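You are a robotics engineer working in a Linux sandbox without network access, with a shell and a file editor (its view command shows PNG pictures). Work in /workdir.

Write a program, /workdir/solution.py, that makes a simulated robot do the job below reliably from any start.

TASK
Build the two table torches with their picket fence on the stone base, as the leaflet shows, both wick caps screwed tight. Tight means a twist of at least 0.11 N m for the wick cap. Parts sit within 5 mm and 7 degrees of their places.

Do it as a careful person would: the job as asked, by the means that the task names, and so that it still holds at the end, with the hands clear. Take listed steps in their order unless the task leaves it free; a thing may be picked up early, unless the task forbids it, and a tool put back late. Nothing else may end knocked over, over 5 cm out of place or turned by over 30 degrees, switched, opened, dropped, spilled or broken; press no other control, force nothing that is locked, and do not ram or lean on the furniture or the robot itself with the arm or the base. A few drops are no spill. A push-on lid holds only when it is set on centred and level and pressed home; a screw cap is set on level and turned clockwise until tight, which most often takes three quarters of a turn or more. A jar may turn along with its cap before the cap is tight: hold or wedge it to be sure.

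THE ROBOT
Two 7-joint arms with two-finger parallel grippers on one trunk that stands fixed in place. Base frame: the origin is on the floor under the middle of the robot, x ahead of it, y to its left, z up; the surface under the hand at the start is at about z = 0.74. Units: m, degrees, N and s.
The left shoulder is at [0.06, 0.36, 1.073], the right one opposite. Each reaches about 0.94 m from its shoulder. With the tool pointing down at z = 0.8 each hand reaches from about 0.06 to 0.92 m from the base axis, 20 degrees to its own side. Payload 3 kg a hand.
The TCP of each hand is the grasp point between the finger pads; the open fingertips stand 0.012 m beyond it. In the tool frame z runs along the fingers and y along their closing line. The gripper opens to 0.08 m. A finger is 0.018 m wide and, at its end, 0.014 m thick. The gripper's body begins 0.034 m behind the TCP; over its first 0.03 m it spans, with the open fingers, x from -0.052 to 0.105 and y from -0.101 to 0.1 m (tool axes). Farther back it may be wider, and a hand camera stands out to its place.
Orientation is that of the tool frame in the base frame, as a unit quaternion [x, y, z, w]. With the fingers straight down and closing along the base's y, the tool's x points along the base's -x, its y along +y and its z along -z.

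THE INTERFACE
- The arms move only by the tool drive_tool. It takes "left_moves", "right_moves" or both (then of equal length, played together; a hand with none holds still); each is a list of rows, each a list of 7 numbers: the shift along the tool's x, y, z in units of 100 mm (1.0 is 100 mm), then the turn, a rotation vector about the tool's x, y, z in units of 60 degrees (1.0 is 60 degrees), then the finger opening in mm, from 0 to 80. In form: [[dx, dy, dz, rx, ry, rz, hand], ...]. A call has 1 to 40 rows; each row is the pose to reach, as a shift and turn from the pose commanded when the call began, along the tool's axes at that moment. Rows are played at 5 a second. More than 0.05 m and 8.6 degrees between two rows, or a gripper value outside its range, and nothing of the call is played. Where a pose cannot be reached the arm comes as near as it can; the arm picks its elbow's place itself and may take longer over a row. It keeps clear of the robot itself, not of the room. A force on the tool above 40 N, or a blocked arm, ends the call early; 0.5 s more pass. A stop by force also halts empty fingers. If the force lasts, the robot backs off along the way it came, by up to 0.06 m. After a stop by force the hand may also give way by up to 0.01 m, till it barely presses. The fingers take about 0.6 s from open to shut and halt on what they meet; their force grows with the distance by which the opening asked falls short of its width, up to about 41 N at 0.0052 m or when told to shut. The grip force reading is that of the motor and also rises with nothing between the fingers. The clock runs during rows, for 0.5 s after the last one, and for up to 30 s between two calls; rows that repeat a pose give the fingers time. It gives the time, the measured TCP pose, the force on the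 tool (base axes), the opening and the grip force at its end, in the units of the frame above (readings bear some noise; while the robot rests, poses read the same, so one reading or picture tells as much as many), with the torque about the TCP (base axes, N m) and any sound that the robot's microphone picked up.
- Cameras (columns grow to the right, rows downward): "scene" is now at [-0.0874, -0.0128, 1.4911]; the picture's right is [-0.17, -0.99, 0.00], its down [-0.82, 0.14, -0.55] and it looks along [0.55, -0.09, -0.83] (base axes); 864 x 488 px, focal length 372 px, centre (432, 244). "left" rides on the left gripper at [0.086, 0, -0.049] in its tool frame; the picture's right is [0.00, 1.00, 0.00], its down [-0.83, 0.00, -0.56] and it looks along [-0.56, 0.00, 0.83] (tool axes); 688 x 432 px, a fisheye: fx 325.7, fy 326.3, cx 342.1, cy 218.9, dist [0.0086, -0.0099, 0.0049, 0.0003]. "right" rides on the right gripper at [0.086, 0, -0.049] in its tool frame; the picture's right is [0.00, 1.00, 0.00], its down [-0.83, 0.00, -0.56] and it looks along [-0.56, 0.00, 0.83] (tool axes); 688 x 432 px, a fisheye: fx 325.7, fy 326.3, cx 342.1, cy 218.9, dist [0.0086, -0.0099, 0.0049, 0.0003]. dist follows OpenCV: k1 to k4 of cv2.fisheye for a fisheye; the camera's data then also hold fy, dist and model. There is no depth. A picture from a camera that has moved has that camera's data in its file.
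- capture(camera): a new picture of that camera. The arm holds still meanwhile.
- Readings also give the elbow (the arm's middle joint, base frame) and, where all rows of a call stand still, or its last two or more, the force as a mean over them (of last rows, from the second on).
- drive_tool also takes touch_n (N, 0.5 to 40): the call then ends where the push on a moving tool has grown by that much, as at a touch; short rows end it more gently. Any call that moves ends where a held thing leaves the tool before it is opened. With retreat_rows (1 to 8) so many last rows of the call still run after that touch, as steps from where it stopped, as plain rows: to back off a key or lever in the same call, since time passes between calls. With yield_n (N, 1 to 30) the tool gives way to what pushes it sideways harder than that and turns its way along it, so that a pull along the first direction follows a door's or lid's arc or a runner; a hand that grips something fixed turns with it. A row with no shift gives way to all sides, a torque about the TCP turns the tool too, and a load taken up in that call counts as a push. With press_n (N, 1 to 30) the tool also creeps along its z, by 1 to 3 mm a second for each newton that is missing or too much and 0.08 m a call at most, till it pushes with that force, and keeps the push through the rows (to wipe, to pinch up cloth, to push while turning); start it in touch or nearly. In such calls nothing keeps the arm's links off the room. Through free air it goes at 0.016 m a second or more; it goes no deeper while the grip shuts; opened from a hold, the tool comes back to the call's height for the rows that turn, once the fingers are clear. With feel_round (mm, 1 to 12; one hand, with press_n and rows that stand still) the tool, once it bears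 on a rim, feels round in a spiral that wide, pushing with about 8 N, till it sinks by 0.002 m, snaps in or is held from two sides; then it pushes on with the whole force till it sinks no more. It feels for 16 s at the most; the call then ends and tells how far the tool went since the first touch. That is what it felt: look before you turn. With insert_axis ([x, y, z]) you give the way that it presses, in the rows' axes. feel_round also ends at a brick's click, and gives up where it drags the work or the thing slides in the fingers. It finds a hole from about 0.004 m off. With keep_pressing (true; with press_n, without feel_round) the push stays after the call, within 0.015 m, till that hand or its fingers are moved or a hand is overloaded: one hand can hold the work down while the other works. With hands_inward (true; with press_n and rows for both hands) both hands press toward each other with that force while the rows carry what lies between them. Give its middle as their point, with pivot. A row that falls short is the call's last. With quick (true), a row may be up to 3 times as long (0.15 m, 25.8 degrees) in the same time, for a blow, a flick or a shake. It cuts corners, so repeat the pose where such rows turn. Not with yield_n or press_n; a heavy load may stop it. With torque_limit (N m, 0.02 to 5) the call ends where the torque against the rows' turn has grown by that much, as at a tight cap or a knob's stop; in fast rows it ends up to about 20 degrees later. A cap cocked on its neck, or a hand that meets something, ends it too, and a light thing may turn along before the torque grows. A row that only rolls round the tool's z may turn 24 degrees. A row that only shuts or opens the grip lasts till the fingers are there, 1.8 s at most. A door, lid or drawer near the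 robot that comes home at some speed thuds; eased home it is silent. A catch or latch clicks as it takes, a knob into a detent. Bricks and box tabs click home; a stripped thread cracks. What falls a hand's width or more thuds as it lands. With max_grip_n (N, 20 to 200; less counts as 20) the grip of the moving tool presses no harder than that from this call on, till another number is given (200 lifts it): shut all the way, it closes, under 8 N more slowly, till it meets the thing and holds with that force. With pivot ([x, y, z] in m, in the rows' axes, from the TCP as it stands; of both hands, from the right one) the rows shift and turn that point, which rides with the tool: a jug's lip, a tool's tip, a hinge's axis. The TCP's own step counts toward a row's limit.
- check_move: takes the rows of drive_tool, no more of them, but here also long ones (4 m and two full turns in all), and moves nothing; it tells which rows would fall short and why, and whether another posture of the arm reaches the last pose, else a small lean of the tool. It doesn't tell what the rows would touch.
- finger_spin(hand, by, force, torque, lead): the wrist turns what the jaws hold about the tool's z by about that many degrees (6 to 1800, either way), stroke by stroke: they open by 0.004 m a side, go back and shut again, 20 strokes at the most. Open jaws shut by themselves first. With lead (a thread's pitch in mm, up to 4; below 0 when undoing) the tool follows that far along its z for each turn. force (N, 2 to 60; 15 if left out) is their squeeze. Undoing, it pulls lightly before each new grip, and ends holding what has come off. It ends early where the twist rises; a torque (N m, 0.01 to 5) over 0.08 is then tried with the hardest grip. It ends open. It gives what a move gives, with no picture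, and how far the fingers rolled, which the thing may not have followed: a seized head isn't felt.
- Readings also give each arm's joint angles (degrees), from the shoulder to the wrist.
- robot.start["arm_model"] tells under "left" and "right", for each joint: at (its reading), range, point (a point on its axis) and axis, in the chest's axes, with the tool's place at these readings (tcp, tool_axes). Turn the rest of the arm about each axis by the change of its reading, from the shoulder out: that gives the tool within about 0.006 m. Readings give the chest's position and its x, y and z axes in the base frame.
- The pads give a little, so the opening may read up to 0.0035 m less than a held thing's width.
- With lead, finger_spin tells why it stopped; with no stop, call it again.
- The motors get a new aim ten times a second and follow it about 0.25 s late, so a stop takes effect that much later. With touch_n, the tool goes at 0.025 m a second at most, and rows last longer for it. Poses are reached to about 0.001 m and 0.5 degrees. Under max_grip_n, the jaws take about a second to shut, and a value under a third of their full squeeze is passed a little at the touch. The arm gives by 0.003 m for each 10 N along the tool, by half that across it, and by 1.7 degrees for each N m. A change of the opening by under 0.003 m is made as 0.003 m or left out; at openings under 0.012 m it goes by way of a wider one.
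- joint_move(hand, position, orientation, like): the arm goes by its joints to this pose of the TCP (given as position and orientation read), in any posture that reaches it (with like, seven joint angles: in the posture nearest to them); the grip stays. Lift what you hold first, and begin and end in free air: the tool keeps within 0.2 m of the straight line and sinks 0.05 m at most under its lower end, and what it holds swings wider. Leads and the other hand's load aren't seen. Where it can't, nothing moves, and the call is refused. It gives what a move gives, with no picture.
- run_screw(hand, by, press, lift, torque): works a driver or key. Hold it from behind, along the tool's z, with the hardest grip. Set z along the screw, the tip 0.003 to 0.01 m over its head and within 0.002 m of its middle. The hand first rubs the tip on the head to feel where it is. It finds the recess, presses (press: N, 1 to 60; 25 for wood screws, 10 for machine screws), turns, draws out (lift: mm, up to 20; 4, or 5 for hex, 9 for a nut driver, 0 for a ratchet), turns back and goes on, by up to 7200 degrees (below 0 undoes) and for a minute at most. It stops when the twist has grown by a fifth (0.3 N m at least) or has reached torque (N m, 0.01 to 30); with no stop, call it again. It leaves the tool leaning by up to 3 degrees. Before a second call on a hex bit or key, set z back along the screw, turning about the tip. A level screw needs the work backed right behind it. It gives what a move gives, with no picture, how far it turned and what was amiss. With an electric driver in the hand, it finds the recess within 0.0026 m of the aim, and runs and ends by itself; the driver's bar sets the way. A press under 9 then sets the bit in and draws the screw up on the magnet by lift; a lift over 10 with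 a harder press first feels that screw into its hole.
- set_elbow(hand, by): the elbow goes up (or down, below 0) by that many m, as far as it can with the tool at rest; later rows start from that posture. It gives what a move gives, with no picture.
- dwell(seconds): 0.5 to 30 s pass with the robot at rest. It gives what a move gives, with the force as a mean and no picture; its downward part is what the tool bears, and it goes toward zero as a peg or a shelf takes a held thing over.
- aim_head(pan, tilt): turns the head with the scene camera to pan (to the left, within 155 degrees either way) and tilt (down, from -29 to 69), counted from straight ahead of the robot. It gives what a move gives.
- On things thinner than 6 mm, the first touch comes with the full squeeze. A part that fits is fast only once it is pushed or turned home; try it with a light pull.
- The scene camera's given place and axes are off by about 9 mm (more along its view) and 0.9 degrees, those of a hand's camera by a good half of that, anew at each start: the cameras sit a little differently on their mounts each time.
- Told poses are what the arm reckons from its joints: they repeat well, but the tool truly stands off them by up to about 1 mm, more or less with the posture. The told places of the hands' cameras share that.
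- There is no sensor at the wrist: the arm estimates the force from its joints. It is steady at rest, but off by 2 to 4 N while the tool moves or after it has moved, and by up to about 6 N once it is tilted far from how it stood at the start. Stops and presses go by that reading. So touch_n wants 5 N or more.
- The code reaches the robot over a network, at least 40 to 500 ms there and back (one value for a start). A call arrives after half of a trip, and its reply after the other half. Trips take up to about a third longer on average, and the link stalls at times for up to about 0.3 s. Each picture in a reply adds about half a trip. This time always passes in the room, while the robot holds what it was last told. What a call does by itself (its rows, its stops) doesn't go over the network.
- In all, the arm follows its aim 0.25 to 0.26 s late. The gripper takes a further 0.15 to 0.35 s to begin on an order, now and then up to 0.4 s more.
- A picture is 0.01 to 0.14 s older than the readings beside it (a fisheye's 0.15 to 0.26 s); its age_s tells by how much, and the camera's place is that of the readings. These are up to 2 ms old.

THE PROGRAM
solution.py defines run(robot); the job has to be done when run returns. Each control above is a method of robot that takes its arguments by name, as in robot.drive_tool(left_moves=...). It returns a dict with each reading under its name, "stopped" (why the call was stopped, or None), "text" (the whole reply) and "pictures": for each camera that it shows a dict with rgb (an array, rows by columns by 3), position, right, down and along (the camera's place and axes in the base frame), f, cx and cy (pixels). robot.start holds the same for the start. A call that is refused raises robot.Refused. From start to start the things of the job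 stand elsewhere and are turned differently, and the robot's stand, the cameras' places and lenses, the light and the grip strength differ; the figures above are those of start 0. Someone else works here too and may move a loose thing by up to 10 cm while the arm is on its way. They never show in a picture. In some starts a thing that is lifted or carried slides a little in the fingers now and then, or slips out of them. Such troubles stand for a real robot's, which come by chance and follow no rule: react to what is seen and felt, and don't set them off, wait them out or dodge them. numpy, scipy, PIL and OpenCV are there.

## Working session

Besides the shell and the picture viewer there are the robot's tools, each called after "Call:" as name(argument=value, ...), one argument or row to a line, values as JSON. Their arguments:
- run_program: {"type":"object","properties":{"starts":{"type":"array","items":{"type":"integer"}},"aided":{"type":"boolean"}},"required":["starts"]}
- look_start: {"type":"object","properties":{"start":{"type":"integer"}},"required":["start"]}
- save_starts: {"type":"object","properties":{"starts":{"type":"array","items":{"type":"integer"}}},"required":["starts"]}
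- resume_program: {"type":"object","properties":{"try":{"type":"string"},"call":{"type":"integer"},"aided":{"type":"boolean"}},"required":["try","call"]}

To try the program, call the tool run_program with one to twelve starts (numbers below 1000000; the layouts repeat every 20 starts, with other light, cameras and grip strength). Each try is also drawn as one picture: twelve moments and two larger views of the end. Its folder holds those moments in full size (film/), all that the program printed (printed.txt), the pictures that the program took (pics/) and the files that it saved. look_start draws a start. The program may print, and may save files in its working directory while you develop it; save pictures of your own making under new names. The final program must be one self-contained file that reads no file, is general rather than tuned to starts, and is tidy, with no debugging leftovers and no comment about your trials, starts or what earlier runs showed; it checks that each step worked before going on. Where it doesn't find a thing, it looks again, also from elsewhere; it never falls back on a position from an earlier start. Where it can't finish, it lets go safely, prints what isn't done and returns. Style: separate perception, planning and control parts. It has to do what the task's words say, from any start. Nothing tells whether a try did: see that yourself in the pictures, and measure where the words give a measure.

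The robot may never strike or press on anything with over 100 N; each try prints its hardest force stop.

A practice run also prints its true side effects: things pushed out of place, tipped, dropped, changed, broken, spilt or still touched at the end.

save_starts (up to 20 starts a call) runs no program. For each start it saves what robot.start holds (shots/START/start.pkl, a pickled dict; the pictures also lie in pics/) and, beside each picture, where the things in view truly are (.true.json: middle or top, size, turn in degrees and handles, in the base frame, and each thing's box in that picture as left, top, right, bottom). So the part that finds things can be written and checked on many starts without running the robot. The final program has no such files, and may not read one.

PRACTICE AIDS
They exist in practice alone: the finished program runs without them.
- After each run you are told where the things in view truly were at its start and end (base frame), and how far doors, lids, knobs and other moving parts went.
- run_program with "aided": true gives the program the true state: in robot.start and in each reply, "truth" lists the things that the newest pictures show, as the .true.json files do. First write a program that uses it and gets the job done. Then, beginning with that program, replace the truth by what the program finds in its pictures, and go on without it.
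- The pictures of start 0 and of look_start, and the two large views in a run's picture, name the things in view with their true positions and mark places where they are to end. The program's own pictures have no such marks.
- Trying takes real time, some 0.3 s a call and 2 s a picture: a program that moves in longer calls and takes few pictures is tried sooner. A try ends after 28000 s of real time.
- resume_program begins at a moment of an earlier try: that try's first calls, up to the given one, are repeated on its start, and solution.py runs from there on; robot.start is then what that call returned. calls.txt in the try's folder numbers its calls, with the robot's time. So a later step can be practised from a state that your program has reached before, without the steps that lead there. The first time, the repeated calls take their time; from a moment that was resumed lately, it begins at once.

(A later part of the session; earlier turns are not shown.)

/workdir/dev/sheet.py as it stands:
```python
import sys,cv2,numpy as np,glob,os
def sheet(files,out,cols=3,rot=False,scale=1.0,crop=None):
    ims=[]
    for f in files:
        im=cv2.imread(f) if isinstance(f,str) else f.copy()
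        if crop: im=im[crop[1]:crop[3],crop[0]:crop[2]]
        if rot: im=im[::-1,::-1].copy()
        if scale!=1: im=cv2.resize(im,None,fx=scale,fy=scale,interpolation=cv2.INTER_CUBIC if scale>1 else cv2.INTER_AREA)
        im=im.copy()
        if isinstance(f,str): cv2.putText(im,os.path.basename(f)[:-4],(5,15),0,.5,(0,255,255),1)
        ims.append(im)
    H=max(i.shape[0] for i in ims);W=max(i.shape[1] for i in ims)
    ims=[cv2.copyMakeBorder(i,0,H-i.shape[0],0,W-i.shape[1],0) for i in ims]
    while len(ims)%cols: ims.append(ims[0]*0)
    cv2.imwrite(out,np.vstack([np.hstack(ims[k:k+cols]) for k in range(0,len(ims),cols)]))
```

```bash
cd /workdir/dev; sed -i '2d' t_col.py; python t_col.py
```

```text
wb [[0.157  0.1468 4.797 ]
 [0.2029 0.1901 5.0761]
 [0.2597 0.2593 5.2509]]
    stone 3693 -0.04  0.00  0.03  0.05  0.07 |  0.24  0.25  0.26  0.28  0.35 | -0.74 -0.12  0.18  0.31  0.39
    fence 3678 -0.24 -0.10 -0.06 -0.05 -0.03 |  0.03  0.06  0.10  0.15  0.20 | -0.60 -0.27  0.15  0.43  0.50
     cane 3401  0.03  0.07  0.10  0.14  0.19 |  0.42  0.54  0.59  0.63  0.66 | -0.96 -0.60 -0.34 -0.10  0.14
   basket 3848 -0.04  0.07  0.13  0.17  0.21 |  0.15  0.19  0.44  0.53  0.58 | -2.62 -1.65 -0.93 -0.59 -0.36
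 canister 4767 -0.27 -0.20 -0.11 -0.06 -0.04 | -0.01  0.01  0.06  0.14  0.20 | -1.42 -1.29 -1.15 -0.89 -0.49
      cap 5685 -0.07  0.04  0.28  0.40  0.47 |  0.12  0.26  0.56  0.67  0.80 | -1.08 -0.87 -0.58 -0.03  0.34
   holder 1676 -0.02  0.09  0.20  0.25  0.28 |  0.18  0.25  0.35  0.41  0.45 | -1.33 -1.07 -0.62 -0.43 -0.19
    table 5481 -0.31 -0.29 -0.28 -0.27 -0.26 |  0.19  0.20  0.21  0.22  0.23 | -0.45 -0.16  0.04  0.17  0.24
```

```bash
cd /workdir; ls; ls src dev
```

```text
dev
pics
runs
shots
solution.py
src
start0
view
dev:
base.py
dims.py
exp.py
geo.py
kin.py
lib.py
sheet.py
t_cal.py
t_col.py
t_pred.py
t_rect.py

src:
10_head.py
20_shapes.py
30_view.py
35_fit.py
```

```bash
cd /workdir; cat src/10_head.py src/20_shapes.py src/30_view.py src/35_fit.py
```

```text
"""Builds the two table torches and their picket fence on the stone base.

The steps follow the leaflet: canes into the stone, fence over the canes, baskets on the
canes, canisters into the baskets, wick caps on and tight. Lengths are in m, angles in
degrees. The parts of this file: shapes, perception, planning, control, the job.
"""
from dataclasses import dataclass, field

import cv2
import numpy as np
from scipy.spatial import ConvexHull
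from scipy.spatial.transform import Rotation

cv2.setNumThreads(1)

TABLE = 0.74
UP = np.array([0.0, 0.0, 1.0])


def placed(position, yaw=0.0):
    """The upright frame at a position, as a 4 x 4 matrix."""
    frame = np.eye(4)
    frame[:3, :3] = Rotation.from_euler("z", yaw, degrees=True).as_matrix()
    frame[:3, 3] = position
    return frame


def apply(frame, points):
    return np.asarray(points) @ frame[:3, :3].T + frame[:3, 3]


def yaw_of(frame):
    return np.degrees(np.arctan2(frame[1, 0], frame[0, 0]))


def lean_of(frame):
    return np.degrees(np.arccos(np.clip(frame[2, 2], -1, 1)))


def wrapped(angle):
    return (angle + 180) % 360 - 180


def length(vectors):
    return np.linalg.norm(vectors, axis=-1)


# ======================================================================== shapes


def ring(radius, z, x=0.0, y=0.0, count=40):
    turn = np.linspace(0, 2 * np.pi, count, endpoint=False)
    return np.c_[x + radius * np.cos(turn), y + radius * np.sin(turn), np.full(count, z)]


def lathe(*profile):
    """A convex round body from (radius, height) pairs."""
    return np.concatenate([ring(radius, z) for radius, z in profile])


def block(xs, ys, zs):
    return np.array([(x, y, z) for x in xs for y in ys for z in zs], float)


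def trace(corners, spacing):
    """Evenly spaced points and their directions along a closed line."""
    steps = np.roll(corners, -1, axis=0) - corners
    sizes = length(steps)
    ends = np.cumsum(sizes)
    at = np.arange(spacing / 2, ends[-1], spacing)
    i = np.searchsorted(ends, at)
    directions = steps[i] / sizes[i, None]
    return corners[i] + directions * (at - ends[i] + sizes[i])[:, None], directions


class Shape:
    """A thing as convex pieces, and further edges that show on it. Its origin is under its foot."""

    def __init__(self, colour, pieces, edges=(), spacing=0.002):
        self.colour, self.pieces, self.edges, self.spacing = colour, pieces, list(edges), spacing
        self.faces = [np.unique(ConvexHull(piece).equations.round(7), axis=0) for piece in pieces]
        self.corners = np.concatenate(pieces)
        self.height = self.corners[:, 2].max()

    def distance(self, points):
        """About how far the points are outside the thing; below 0 inside."""
        return np.min([(points @ f[:, :3].T + f[:, 3]).max(axis=1) for f in self.faces], axis=0)

    def hides(self, eye, points, skin=0.0004):
        """Which of the points lie behind the thing as seen from the eye."""
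        hidden = np.zeros(len(points), bool)
        for faces in self.faces:
            rate = (points - eye) @ faces[:, :3].T
            reach = -(faces[:, :3] @ eye + faces[:, 3] + skin) / np.where(rate == 0, 1e-12, rate)
            enters = np.where(rate < 0, reach, 0).max(axis=1)
            leaves = np.where(rate >= 0, reach, 1).min(axis=1)
            hidden |= enters < np.minimum(leaves, 1)
        return hidden

    def outline(self, eye):
        """Points and directions of the edges that can be seen from the eye."""
        along = self.corners.mean(axis=0) - eye
        axes = np.linalg.svd(along[None])[2]
        lines = list(self.edges)
        for piece in self.pieces:
            seen = (piece - eye) @ axes.T
            flat = (seen[:, 1:] / seen[:, :1]).astype(np.float32)
            lines.append(piece[cv2.convexHull(flat, returnPoints=False)[:, 0]])
        traces = [trace(line, self.spacing) for line in lines]
        points, directions = (np.concatenate(part) for part in zip(*traces))
        shown = ~self.hides(eye, points)
        return points[shown], directions[shown]


HOLE_Y = 0.07
STONE_TOP = 0.036
STONE = Shape(
    "sand", [block((-0.055, 0.055), (-0.12, 0.12), (0, STONE_TOP))],
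    [block((-0.055, 0.055), (-0.12, 0.12), (STONE_TOP,))[[0, 1, 3, 2]]]
    + [ring(0.0106, STONE_TOP, y=y) for y in (-HOLE_Y, HOLE_Y)], spacing=0.003)


CANE = Shape("bamboo", [lathe((0.0083, 0), (0.0099, 0.005), (0.0099, 0.135), (0.0083, 0.14))])

WALL_X = -0.019
PLATE_TOP = 0.008
FENCE = Shape(
    "white",
    [block((WALL_X, 0.019), (-0.095, 0.095), (0, PLATE_TOP)),
     block((WALL_X, -0.0155), (-0.095, 0.095), (0.046, 0.054))]
    + [np.r_[block((-0.023, WALL_X), (y - 0.009, y + 0.009), (0, 0.067)),
             block((-0.023, WALL_X), (y,), (0.078,))] for y in 0.028 * np.arange(-3, 4)],
    [ring(0.0116, PLATE_TOP, y=y) for y in (-HOLE_Y, HOLE_Y)], spacing=0.003)

BASKET = Shape(
    "wicker",
    [lathe((0.014, 0), (0.014, 0.02)), lathe((0.0157, 0.01), (0.0157, 0.019)),
     lathe((0.0145, 0.02), (0.0255, 0.046), (0.026, 0.081), (0.0235, 0.088))],
    [ring(0.0217, 0.088)])

CANISTER = Shape(
    "black",
    [lathe((0.0195, 0), (0.0205, 0.002), (0.0205, 0.052), (0.0188, 0.055)),
     lathe((0.0115, 0.05), (0.0115, 0.065))])

CAP = Shape(
    "copper",
    [lathe((0.0155, 0), (0.0155, 0.013), (0.015, 0.014)), lathe((0.004, 0.012), (0.004, 0.033))],
    spacing=0.0015)


# ======================================================================== perception


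class View:
    """One picture, with the place and lens of its camera."""

    def __init__(self, picture, tool=None):
        self.rgb = np.ascontiguousarray(picture["rgb"], np.uint8)
        self.told = np.eye(4)
        self.told[:3, :3] = np.array([picture["right"], picture["down"], picture["along"]]).T
        self.told[:3, 3] = picture["position"]
        self.focal = np.array([picture["f"], picture.get("fy", picture["f"])])
        self.centre = np.array([picture["cx"], picture["cy"]])
        self.fisheye = picture.get("dist")
        self.tool = tool
        self.correct(np.zeros(6))

    def correct(self, mount):
        """Takes the camera to sit on its mount by this shift and turn (rad) otherwise than told."""
        self.frame = self.told @ nudge(mount)
        self.eye = self.frame[:3, 3]

    def project(self, points):
        """Pixels of points in the base frame; far outside the picture for points behind it."""
        seen = (points - self.eye.astype(points.dtype)) @ self.frame[:3, :3].astype(points.dtype)
        across, depth = seen[..., :2], seen[..., 2]
        if self.fisheye is None:
            scale = 1 / np.maximum(depth, 1e-4)
        else:
            radius = np.hypot(across[..., 0], across[..., 1]) + 1e-9
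            angle = np.arctan2(radius, depth)
            scale = angle * np.polyval([*self.fisheye[::-1], 1], np.minimum(angle**2, 2)) / radius
        return (across * scale[..., None] * self.focal + self.centre).astype(points.dtype)

    def shows(self, pixels, border=2):
        size = np.array(self.rgb.shape[1::-1])
        inside = ((pixels >= border) & (pixels < size - 1 - border)).all(axis=-1)
        if self.fisheye is not None:
            inside &= length((pixels - self.centre) / self.focal) < 1.05
        return inside

    def edge_strength(self, pixels, normals, reach):
        """How sharply the colour changes at each half pixel along the normals."""
        steps = np.arange(-2 * reach - 2, 2 * reach + 3) / 2
        spots = pixels[:, None] + steps[:, None] * normals[:, None]
        along = normals[:, None, ::-1] * [1, -1]
        image = cv2.GaussianBlur(self.rgb.astype(np.float32), (0, 0), 0.6)
        colour = sum(sample(image, spots + k * along) for k in (-1, 0, 1)) / 3
        change = length(colour[:, 4:] - colour[:, :-4])
        level = length(colour[:, 4:] + colour[:, :-4]) / 2
        return change / np.sqrt(level + 30) * self.shows(spots[:, 2:-2])


def sample(image, pixels):
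    return cv2.remap(image, pixels.astype(np.float32), None, cv2.INTER_LINEAR)


def nudge(change):
    """The frame for a small shift and turn (rad)."""
    frame = np.eye(4)
    frame[:3, :3] = Rotation.from_rotvec(change[3:]).as_matrix()
    frame[:3, 3] = change[:3]
    return frame


@dataclass
class Fit:
    frame: np.ndarray
    support: float
    mount: np.ndarray


def edge_rows(shape, frame, view, hiders):
    """The shape's outline in a view: pixels, normals, and how far they move along the normals
    as the thing (6 columns) or the camera (6 more) is nudged."""
    points, directions = shape.outline(apply(np.linalg.inv(frame), view.eye))
    world = apply(frame, points)
    pixels = view.project(world)
    tangents = view.project(apply(frame, points + 1e-4 * directions)) - pixels
    keep = view.shows(pixels) & (length(tangents) > 0.02 / length(world - view.eye))
    for other, place in hiders:
        back = np.linalg.inv(place)
        keep &= ~other.hides(apply(back, view.eye), apply(back, world), skin=-0.001)
    world, pixels, tangents = world[keep], pixels[keep], tangents[keep]
    normals = tangents[:, ::-1] * [1, -1] / length(tangents)[:, None]
    slope = np.stack([((view.project(world + 1e-5 * axis) - pixels) * normals).sum(axis=1) / 1e-5
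                      for axis in np.eye(3)], axis=1)
    columns = [np.c_[slope @ f[:3, :3], np.cross(world - f[:3, 3], slope) @ f[:3, :3]]
               for f in (frame, view.frame)]
    return pixels, normals, np.c_[columns[0], -columns[1]]


def vote(strength, slopes, slack):
    """Of many trial nudges, the one that lays the outline on the most edges."""
    reach = strength.shape[1] // 2
    score = cv2.GaussianBlur(np.minimum(strength, 2.5), (0, 1), 2.0)
    rows = np.arange(len(score))
    random = np.random.default_rng(0)
    best = np.zeros(len(slack))
    for spread in (1.0, 0.4, 0.15):
        trials = best + random.normal(size=(500, len(slack))) * slack * spread
        trials[0] = best
        moves = np.clip(np.rint(2 * trials @ slopes.T).astype(int), -reach, reach) + reach
        unlikely = 0.01 * ((trials / np.maximum(slack, 1e-9)) ** 2).sum(axis=1)
        best = trials[(score[rows, moves].mean(axis=1) - unlikely).argmax()]
    return best


def nearest_edges(strength, spread):
    """For each row the offset in pixels of the strong edge near its middle, and its strength."""
    offsets = (np.arange(strength.shape[1]) - strength.shape[1] // 2) / 2
    left, middle, right = strength[:, :-2], strength[:, 1:-1], strength[:, 2:]
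    peaks = np.where((middle >= left) & (middle > right), middle, 0)
    rows = np.arange(len(peaks))
    i = (peaks * np.exp(-0.5 * (offsets[1:-1] / spread) ** 2)).argmax(axis=1)
    left, middle, right = left[rows, i], middle[rows, i], right[rows, i]
    between = (right - left) / np.maximum(2 * (2 * middle - left - right), 1e-6)
    return offsets[1:-1][i] + np.clip(between, -0.5, 0.5) / 2, peaks[rows, i]


def fit_outline(shape, frame, views, slack, hiders=(), in_hand=False, mount_slack=(0,) * 6):
    """Moves the shape from a guessed frame until its outline lies on the edges in the views.

    slack tells how far off the guess may be: shifts along and turns about the shape's own axes.
    With in_hand the frame counts from the tool. With mount_slack the camera is fitted too.
    """
    slack = np.r_[slack, mount_slack] * np.tile([1, 1, 1, *[np.pi / 180] * 3], 2)
    change, support = np.zeros(12), 0.0
    for spread in (None, 2.5, 1.5, 1.0, 1.0):
        now = frame @ nudge(change[:6])
        rows = []
        for view in views:
            if any(mount_slack):
                view.correct(change[6:])
            rows.append(edge_rows(shape, view.tool @ now if in_hand else now, view, hiders))
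        slopes = np.concatenate([row[2] for row in rows])
        if len(slopes) < 20:
            return Fit(frame, 0.0, np.zeros(6))
        reach = 6 if spread else int(np.clip(3 * length(slopes * slack).max(), 6, 60))
        strength = np.concatenate([view.edge_strength(*row[:2], reach)
                                   for view, row in zip(views, rows) if len(row[0])])
        if spread is None:
            change = vote(strength, slopes, slack)
            continue
        offsets, peaks = nearest_edges(strength, 1.5 * spread)
        step, scaled = np.zeros(12), slopes * slack
        for _ in range(5):
            misses = offsets - slopes @ step
            weights = np.minimum(peaks, 1.5) / (1 + (1.5 * misses / spread) ** 2) ** 2 / 6
            pull = scaled.T @ (weights * offsets) - change / np.maximum(slack, 1e-9)
            step = slack * np.linalg.solve(scaled.T * weights @ scaled + np.eye(12), pull)
        change = change + step
        support = np.mean((np.abs(misses) < 1.2) & (peaks > 0.5))
    return Fit(frame @ nudge(change[:6]), support, change[6:])
```

```bash
cd /workdir; cat dev/lib.py; cat dev/base.py; cat dev/exp.py; cat dev/t_pred.py; cat dev/kin.py
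```

```text
import glob,json,os,sys,time,pickle
for _f in sorted(glob.glob('/workdir/src/*.py')): exec(compile(open(_f).read(),_f,'exec'))
np.set_printoptions(precision=4, suppress=True, linewidth=200)
from sheet import sheet
def pic(p):
    c=json.load(open(p[:-4]+'.json')); c['rgb']=cv2.imread(p)[:,:,::-1].copy(); return c
CAM=np.eye(4); CAM[:3,:3]=np.array([[0,1,0],[-.8276,0,-.5613],[-.5613,0,.8276]]).T; CAM[:3,3]=[.086,0,-.049]
def vload(p):
    v=View(pic(p)); v.name=p
    if 'scene' not in p: v.tool=v.told@np.linalg.inv(CAM)
    return v
def draw(view,items,scale=1,crop=None,hiders=()):
    im=cv2.resize(view.rgb[:,:,::-1],None,fx=scale,fy=scale,interpolation=cv2.INTER_CUBIC); allp=[]
    for k,(shape,frame) in enumerate(items):
        px,_,_=edge_rows(shape,frame,view,hiders); px=(px+.5)*scale-.5; allp.append(px)
        for x,y in px: cv2.circle(im,(int(x*16),int(y*16)),14 if scale>1 else 8,[(255,0,255),(255,255,0),(0,0,255)][k%3],-1,cv2.LINE_AA,4)
    if crop:
        P=np.concatenate(allp)
        if len(P)==0: P=np.zeros((1,2))
        c=((P.min(0)+P.max(0))/2).astype(int); im=cv2.getRectSubPix(im,crop,(float(c[0]),float(c[1])))
    return im[::-1,::-1].copy() if view.fisheye is not None else im
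def things(run): 
    T={}
    for t in json.load(open(run+'/truth.json')): T.setdefault(t['name'].split()[-1],[]).append(t)
    return T
def hand_views(run,h): return [vload(p) for p in sorted(glob.glob(f'{run}/pics/*_{h}.png')) if '/000_' not in p]
def calibrated(run):
    T=things(run); c=np.array(T['stone'][0]['centre']); F=placed([c[0],c[1],TABLE]); out={}
    for h in ('left','right'):
        V=hand_views(run,h)
        f=fit_outline(STONE,F,V,(.004,.004,.0005,.05,.05,1),mount_slack=(.004,.004,.005,.4,.4,.4))
        for v in V: v.correct(f.mount)
        out[h]=V
    return T,out
def rectify(view,origin,ex,ey,xr,yr,res=0.0002,grid=0.01):
    X,Y=np.meshgrid(np.arange(xr[0],xr[1],res),np.arange(yr[1],yr[0],-res))
    im=cv2.remap(view.rgb[:,:,::-1].copy(),view.project(origin+X[...,None]*ex+Y[...,None]*ey).astype(np.float32),None,cv2.INTER_CUBIC)
    im=(255*(im/255.)**0.7).astype(np.uint8)
    for x in np.arange(np.ceil(xr[0]/grid)*grid,xr[1],grid):
        for y in np.arange(np.ceil(yr[0]/grid)*grid,yr[1],grid):
            p=(int(round((x-xr[0])/res)),int(round((yr[1]-y)/res))); cv2.drawMarker(im,p,(0,0,255) if abs(x)<1e-6 or abs(y)<1e-6 else (255,255,0),0,5,1)
    return im
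RUNS=[r for r in sorted(glob.glob('/workdir/runs/013_*')) if os.path.exists(r+'/truth.json')]
SH=dict(stone=STONE,fence=FENCE,cane=CANE,basket=BASKET,canister=CANISTER,cap=CAP)
def true_frame(name,t):
    o=np.array(t['centre']); o[2]=t['foot_top_z'][0]; F=placed(o,t['yaw']+90 if name in('fence','stone','holder') else 0)
    return F@placed([.002,0,0]) if name=='fence' else F
import numpy as np, cv2, pickle, time
from scipy.spatial.transform import Rotation as Rot, Slerp
np.set_printoptions(precision=4, suppress=True, linewidth=200)
DOWN = np.diag([-1., 1., -1.])
def Rz(d): return Rot.from_euler('z', d, degrees=True).as_matrix()
def Ry(d): return Rot.from_euler('y', d, degrees=True).as_matrix()
def Rx(d): return Rot.from_euler('x', d, degrees=True).as_matrix()
CAM_P = np.array([0.086, 0, -0.049]); CAM_A = np.array([-0.5613, 0, 0.8276])
_LOG=open('log.txt','w')
def log(*a): print(*a,file=_LOG,flush=True)
class Bot:
    def __init__(s, robot):
        s.r = robot; s.last = robot.start; s.open = {h: robot.start[h+'_width']*1000 for h in ('left','right')}
        s.truth = robot.start.get('truth'); s.log=[]
    def pose(s, h):
        return np.array(s.last[h+'_position']), Rot.from_quat(s.last[h+'_orientation']).as_matrix()
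    def note(s, r, tag=''):
        s.last = r
        if r.get('truth'): s.truth = r['truth']
        return r
    def show(s,h,tag=''):
        r=s.last; p,R=s.pose(h); z=R[:,2]
        log(f"[{r['clock']:.1f}] {tag} {h[0]} p={p} yaw={np.degrees(np.arctan2(-R[1,0],-R[0,0])):.1f} z={np.round(z[:2],3)} F={r[h+'_wrist_force']} Tz={r[h+'_wrist_torque'][2]} w={r[h+"_width"]} g={r[h+"_gripper_force"]}"+(f" j={np.round(r[h+"_joint angles"]).astype(int).tolist()} e={np.round(r[h+"_elbow"],2)}" if "J" in tag or "joint" in tag else ""))
        extra=[l for l in r['text'].split('\n') if not l.startswith(('left_','right_','chest','head','clock','pictures','left j','right j','hardest','stops so','truth'))]
        if extra: log('     ',[e.split('; the comm')[0] for e in extra])
    def trim(s,h,p,R,tol=0.0004,n=3):
        errs=[]
        for k in range(n+1):
            p0,R0=s.pose(h); e=np.array(p)-p0; a=np.degrees(Rot.from_matrix(R@R0.T).magnitude()); errs.append((np.round(e*1000,1).tolist(),round(float(a),2)))
            if (np.abs(e[:2]).max()<tol and a<0.25) or k==n: break
            s.note(s.r.drive_tool(**{h+'_moves':[[float(x) for x in w] for w in s.rows(h,p,R)]}))
        log('   trim',errs)
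    def near(s,name,xy,cam='scene'):
        s.snap(cam); return min(s.things(name),key=lambda t:np.hypot(*(np.array(t['centre'][:2])-xy[:2])))
    def tell(s,name,cam='scene'):
        s.snap(cam)
        log('   TRUTH',[(t['name'].split()[-1],t['centre'],t['yaw'],t['tilt']) for t in s.things(name)])
    def call(s,h,fn,**kw):
        s.note(getattr(s.r,fn)(**kw)); s.show(h,fn)
    def press(s,h,n,rows=5,**kw):
        s.note(s.r.drive_tool(**{h+'_moves': [[0,0,0,0,0,0,s.open[h]]]*rows}, press_n=n, **kw)); s.show(h,f'press{n}')
    def rows(s, h, p, R, opening=None, step=0.04, turn=8.0):
        p0, R0 = s.pose(h)
        d = R0.T @ (np.array(p) - p0); rv = Rot.from_matrix(R0.T @ R).as_rotvec(degrees=True)
        n = max(1, int(np.ceil(max(np.linalg.norm(d)/step, np.linalg.norm(rv)/turn))))
        if opening is not None: s.open[h] = opening
        return [[*(d*k/n*10), *(rv*k/n/60), s.open[h]] for k in range(1, n+1)]
    def move(s, h, p=None, R=None, opening=None, step=0.04, turn=8.0, hold=0, tag='', **kw):
        p0, R0 = s.pose(h)
        rows = s.rows(h, p0 if p is None else p, R0 if R is None else R, opening, step, turn)
        rows += [rows[-1]]*hold
        r = s.note(s.r.drive_tool(**{h+'_moves': [[float(x) for x in w] for w in rows]}, **kw)); s.show(h,tag); return r
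    def grip(s,h,opening,n=1,**kw):
        s.open[h]=opening
        r = s.note(s.r.drive_tool(**{h+'_moves': [[0,0,0,0,0,0,opening]]*n}, **kw)); s.show(h,'grip'); return r
    def snap(s, cam):
        r = s.r.capture(camera=cam); s.truth = r.get('truth') or s.truth; return r['pictures'][cam]
    def things(s, name):
        t = s.truth['things'] if isinstance(s.truth, dict) else s.truth
        return [x for x in t if name in x['name']]
def view(target, dist, R):
    return np.array(target) - R @ (CAM_P + CAM_A*dist)
def run(robot):
    import json
    b = Bot(robot); L='left'; Rr='right'
    c=np.array(b.things('stone')[0]['centre']); T={}
    def snap(h):
        b.snap(h)
        for t in b.things(''): T[t['name']+str(t['centre'])]=t
    ST=[(-0.14,0.33,1.05,0),(-0.04,0.34,1.05,-70),(-0.04,0.09,0.99,-80),(-0.08,0.04,0.96,0),(-0.05,0.02,1.02,75),(-0.14,0.33,1.05,0)]
    def go(h,st,**k):
        s=1 if h==L else -1
        b.move(h,[c[0]+st[0],c[1]+s*st[1],st[2]],Rz(s*st[3])@DOWN,step=0.048,turn=8.4,tag='J',**k)
    go(L,ST[0]); go(Rr,ST[0]); snap('scene')
    for h in (Rr,L):
        snap(h)
        for st in ST[1:5]: go(h,st); snap(h)
        go(h,ST[5])
    json.dump(list(T.values()),open('truth.json','w'))
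import sys,re; sys.path.insert(0,'dev')
from geo import *
from scipy.spatial.transform import Rotation as Rot
DOWN = np.diag([-1., 1., -1.])
class K:
    def __init__(s,start,h):
        m=start['arm_model'][h]; C=np.array(start['chest axes']).T; o=np.array(start['chest position'])
        s.q0=np.radians(m['at']); s.rng=np.radians(m['range']); s.P=np.array(m['point'])@C.T+o; s.A=np.array(m['axis'])@C.T
        s.t=C@m['tcp']+o; s.R=Rot.from_matrix(C@np.array(m['tool_axes']).T).as_matrix()
    def fk(s,q):
        R=np.eye(3); t=np.zeros(3); P=[];A=[]
        for i in range(7):
            P.append(R@s.P[i]+t); A.append(R@s.A[i]); R=R@Rot.from_rotvec(s.A[i]*(q[i]-s.q0[i])).as_matrix(); t=P[-1]-R@s.P[i]
        return R@s.t+t,R@s.R,np.array(P),np.array(A)
st=start(9); print({k:(v if k not in('point','axis') else 0) for k,v in st['arm_model']['right'].items()})
for run,i in (('013_start9',9),('013_start17',17),('013_start0',0),('012_start10',10)):
    st=start(i); ks={h[0]:K(st,h) for h in ('left','right')}; q={h[0]:np.radians(st[h+'_joint angles']) for h in ('left','right')}
    if run.startswith('012'): q={'l':None,'r':None}
    for l in open(f'runs/{run}/log.txt'):
        m=re.search(r' ([lr]) p=.* j=(\[.*\]) e=',l)
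        if not m: continue
        h=m[1]; q1=np.radians(eval(m[2])); k=ks[h]; 
        if q[h] is not None:
            x=q[h].copy(); p0,R0,_,_=k.fk(x); p1,R1,P1,_=k.fk(q1); rv=Rot.from_matrix(R1@R0.T).as_rotvec()
            for f in list(np.linspace(0,1,40))+[1,1,1]:
                p,R,P,A=k.fk(x); e=np.r_[p0+(p1-p0)*f-p,(Rot.from_rotvec(rv*f)*Rot.from_matrix(R0@R.T)).as_rotvec()]
                J=np.r_[np.cross(A,p-P).T,A.T]; x=x+J.T@np.linalg.solve(J@J.T+1e-6*np.eye(6),e)
            print(run,h,np.degrees(q1).round(),np.degrees(x-q1).round(),'elbow err',(k.fk(x)[2][3]-P1[3]).round(3))
        q[h]=q1
import numpy as np
from scipy.spatial.transform import Rotation as Rot

def turn(axis, rad):
    x, y, z = axis
    k = np.array([[0, -z, y], [z, 0, -x], [-y, x, 0]])
    return np.eye(3) + np.sin(rad) * k + (1 - np.cos(rad)) * k @ k

def cross(a, b):
    return np.array([a[1] * b[2] - a[2] * b[1], a[2] * b[0] - a[0] * b[2], a[0] * b[1] - a[1] * b[0]])

def angle_about(axis, u, v):
    return np.arctan2(axis @ cross(u, v), u @ v - (axis @ u) * (axis @ v))

def two_turns(a, b, u, v):
    """All (s, t) with turn(a, s) @ turn(b, t) @ u = v."""
    c, n = a @ b, cross(a, b)
    p = (c * (b @ u) - a @ v) / (c * c - 1)
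    q = (c * (a @ v) - b @ u) / (c * c - 1)
    rest = (u @ u - p * p - q * q - 2 * p * q * c) / (n @ n)
    if rest < 0:
        return []
    mids = [p * a + q * b + sign * np.sqrt(rest) * n for sign in (1, -1)]
    return [(angle_about(a, m, v), angle_about(b, u, m)) for m in mids]

class Kin:
    def __init__(s,start,h):
        m=start['arm_model'][h]; C=np.array(start['chest axes']).T; o=np.array(start['chest position'])
        s.q0=np.array(m['at']); s.rng=np.array(m['range']); s.P=np.array(m['point'])@C.T+o; s.A=np.array(m['axis'])@C.T
        s.A/=np.linalg.norm(s.A,axis=1)[:,None]
        s.t=C@m['tcp']+o; s.R=Rot.from_matrix(C@np.array(m['tool_axes']).T).as_matrix()
    def fk(s,q):
        R=np.eye(3); t=np.zeros(3); pts=[]; ax=[]
        for i in range(7):
            pts.append(R@s.P[i]+t); ax.append(R@s.A[i])
            Ri=turn(s.A[i],np.radians(q[i]-s.q0[i]))
            t=t+R@(s.P[i]-Ri@s.P[i]); R=R@Ri
        return R@s.t+t,R@s.R,np.array(pts),np.array(ax)
    def ik7(s,p,R,q7):
        A,P=s.A,s.P; G=R@s.R.T; d7=np.radians(q7-s.q0[6]); R7=turn(A[6],d7)
        S=R7@(G.T@(P[0]-p)+s.t-P[6])+P[6]-P[4]
        u,v=P[0]-P[3],P[4]-P[3]; ax=A[3]
        up,vp=u-ax*(ax@u),v-ax*(ax@v)
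        c=(u@u+v@v-2*(ax@u)*(ax@v)-S@S)/(2*np.linalg.norm(up)*np.linalg.norm(vp))
        if abs(c)>1: return []
        out=[]
        for sg in (1,-1):
            d4=-(angle_about(ax,u,v)+sg*np.arccos(c)); R4=turn(ax,d4)
            for m6,m5 in two_turns(A[5],A[4],R4.T@u-v,S):
                Rs=G@(R4@turn(A[4],-m5)@turn(A[5],-m6)@R7).T
                for d1,d2 in two_turns(A[0],A[1],A[2],Rs@A[2]):
                    d3=angle_about(A[2],A[1],(turn(A[0],d1)@turn(A[1],d2)).T@Rs@A[1])
                    q=s.q0+np.degrees([d1,d2,d3,d4,-m5,-m6,d7])
                    mid=s.rng.mean(1); q=(q-mid+180)%360-180+mid
                    if (q>=s.rng[:,0]).all() and (q<=s.rng[:,1]).all(): out.append(q)
        return out
    def margin(s,q): return min((q-s.rng[:,0]).min(),(s.rng[:,1]-q).min())
```

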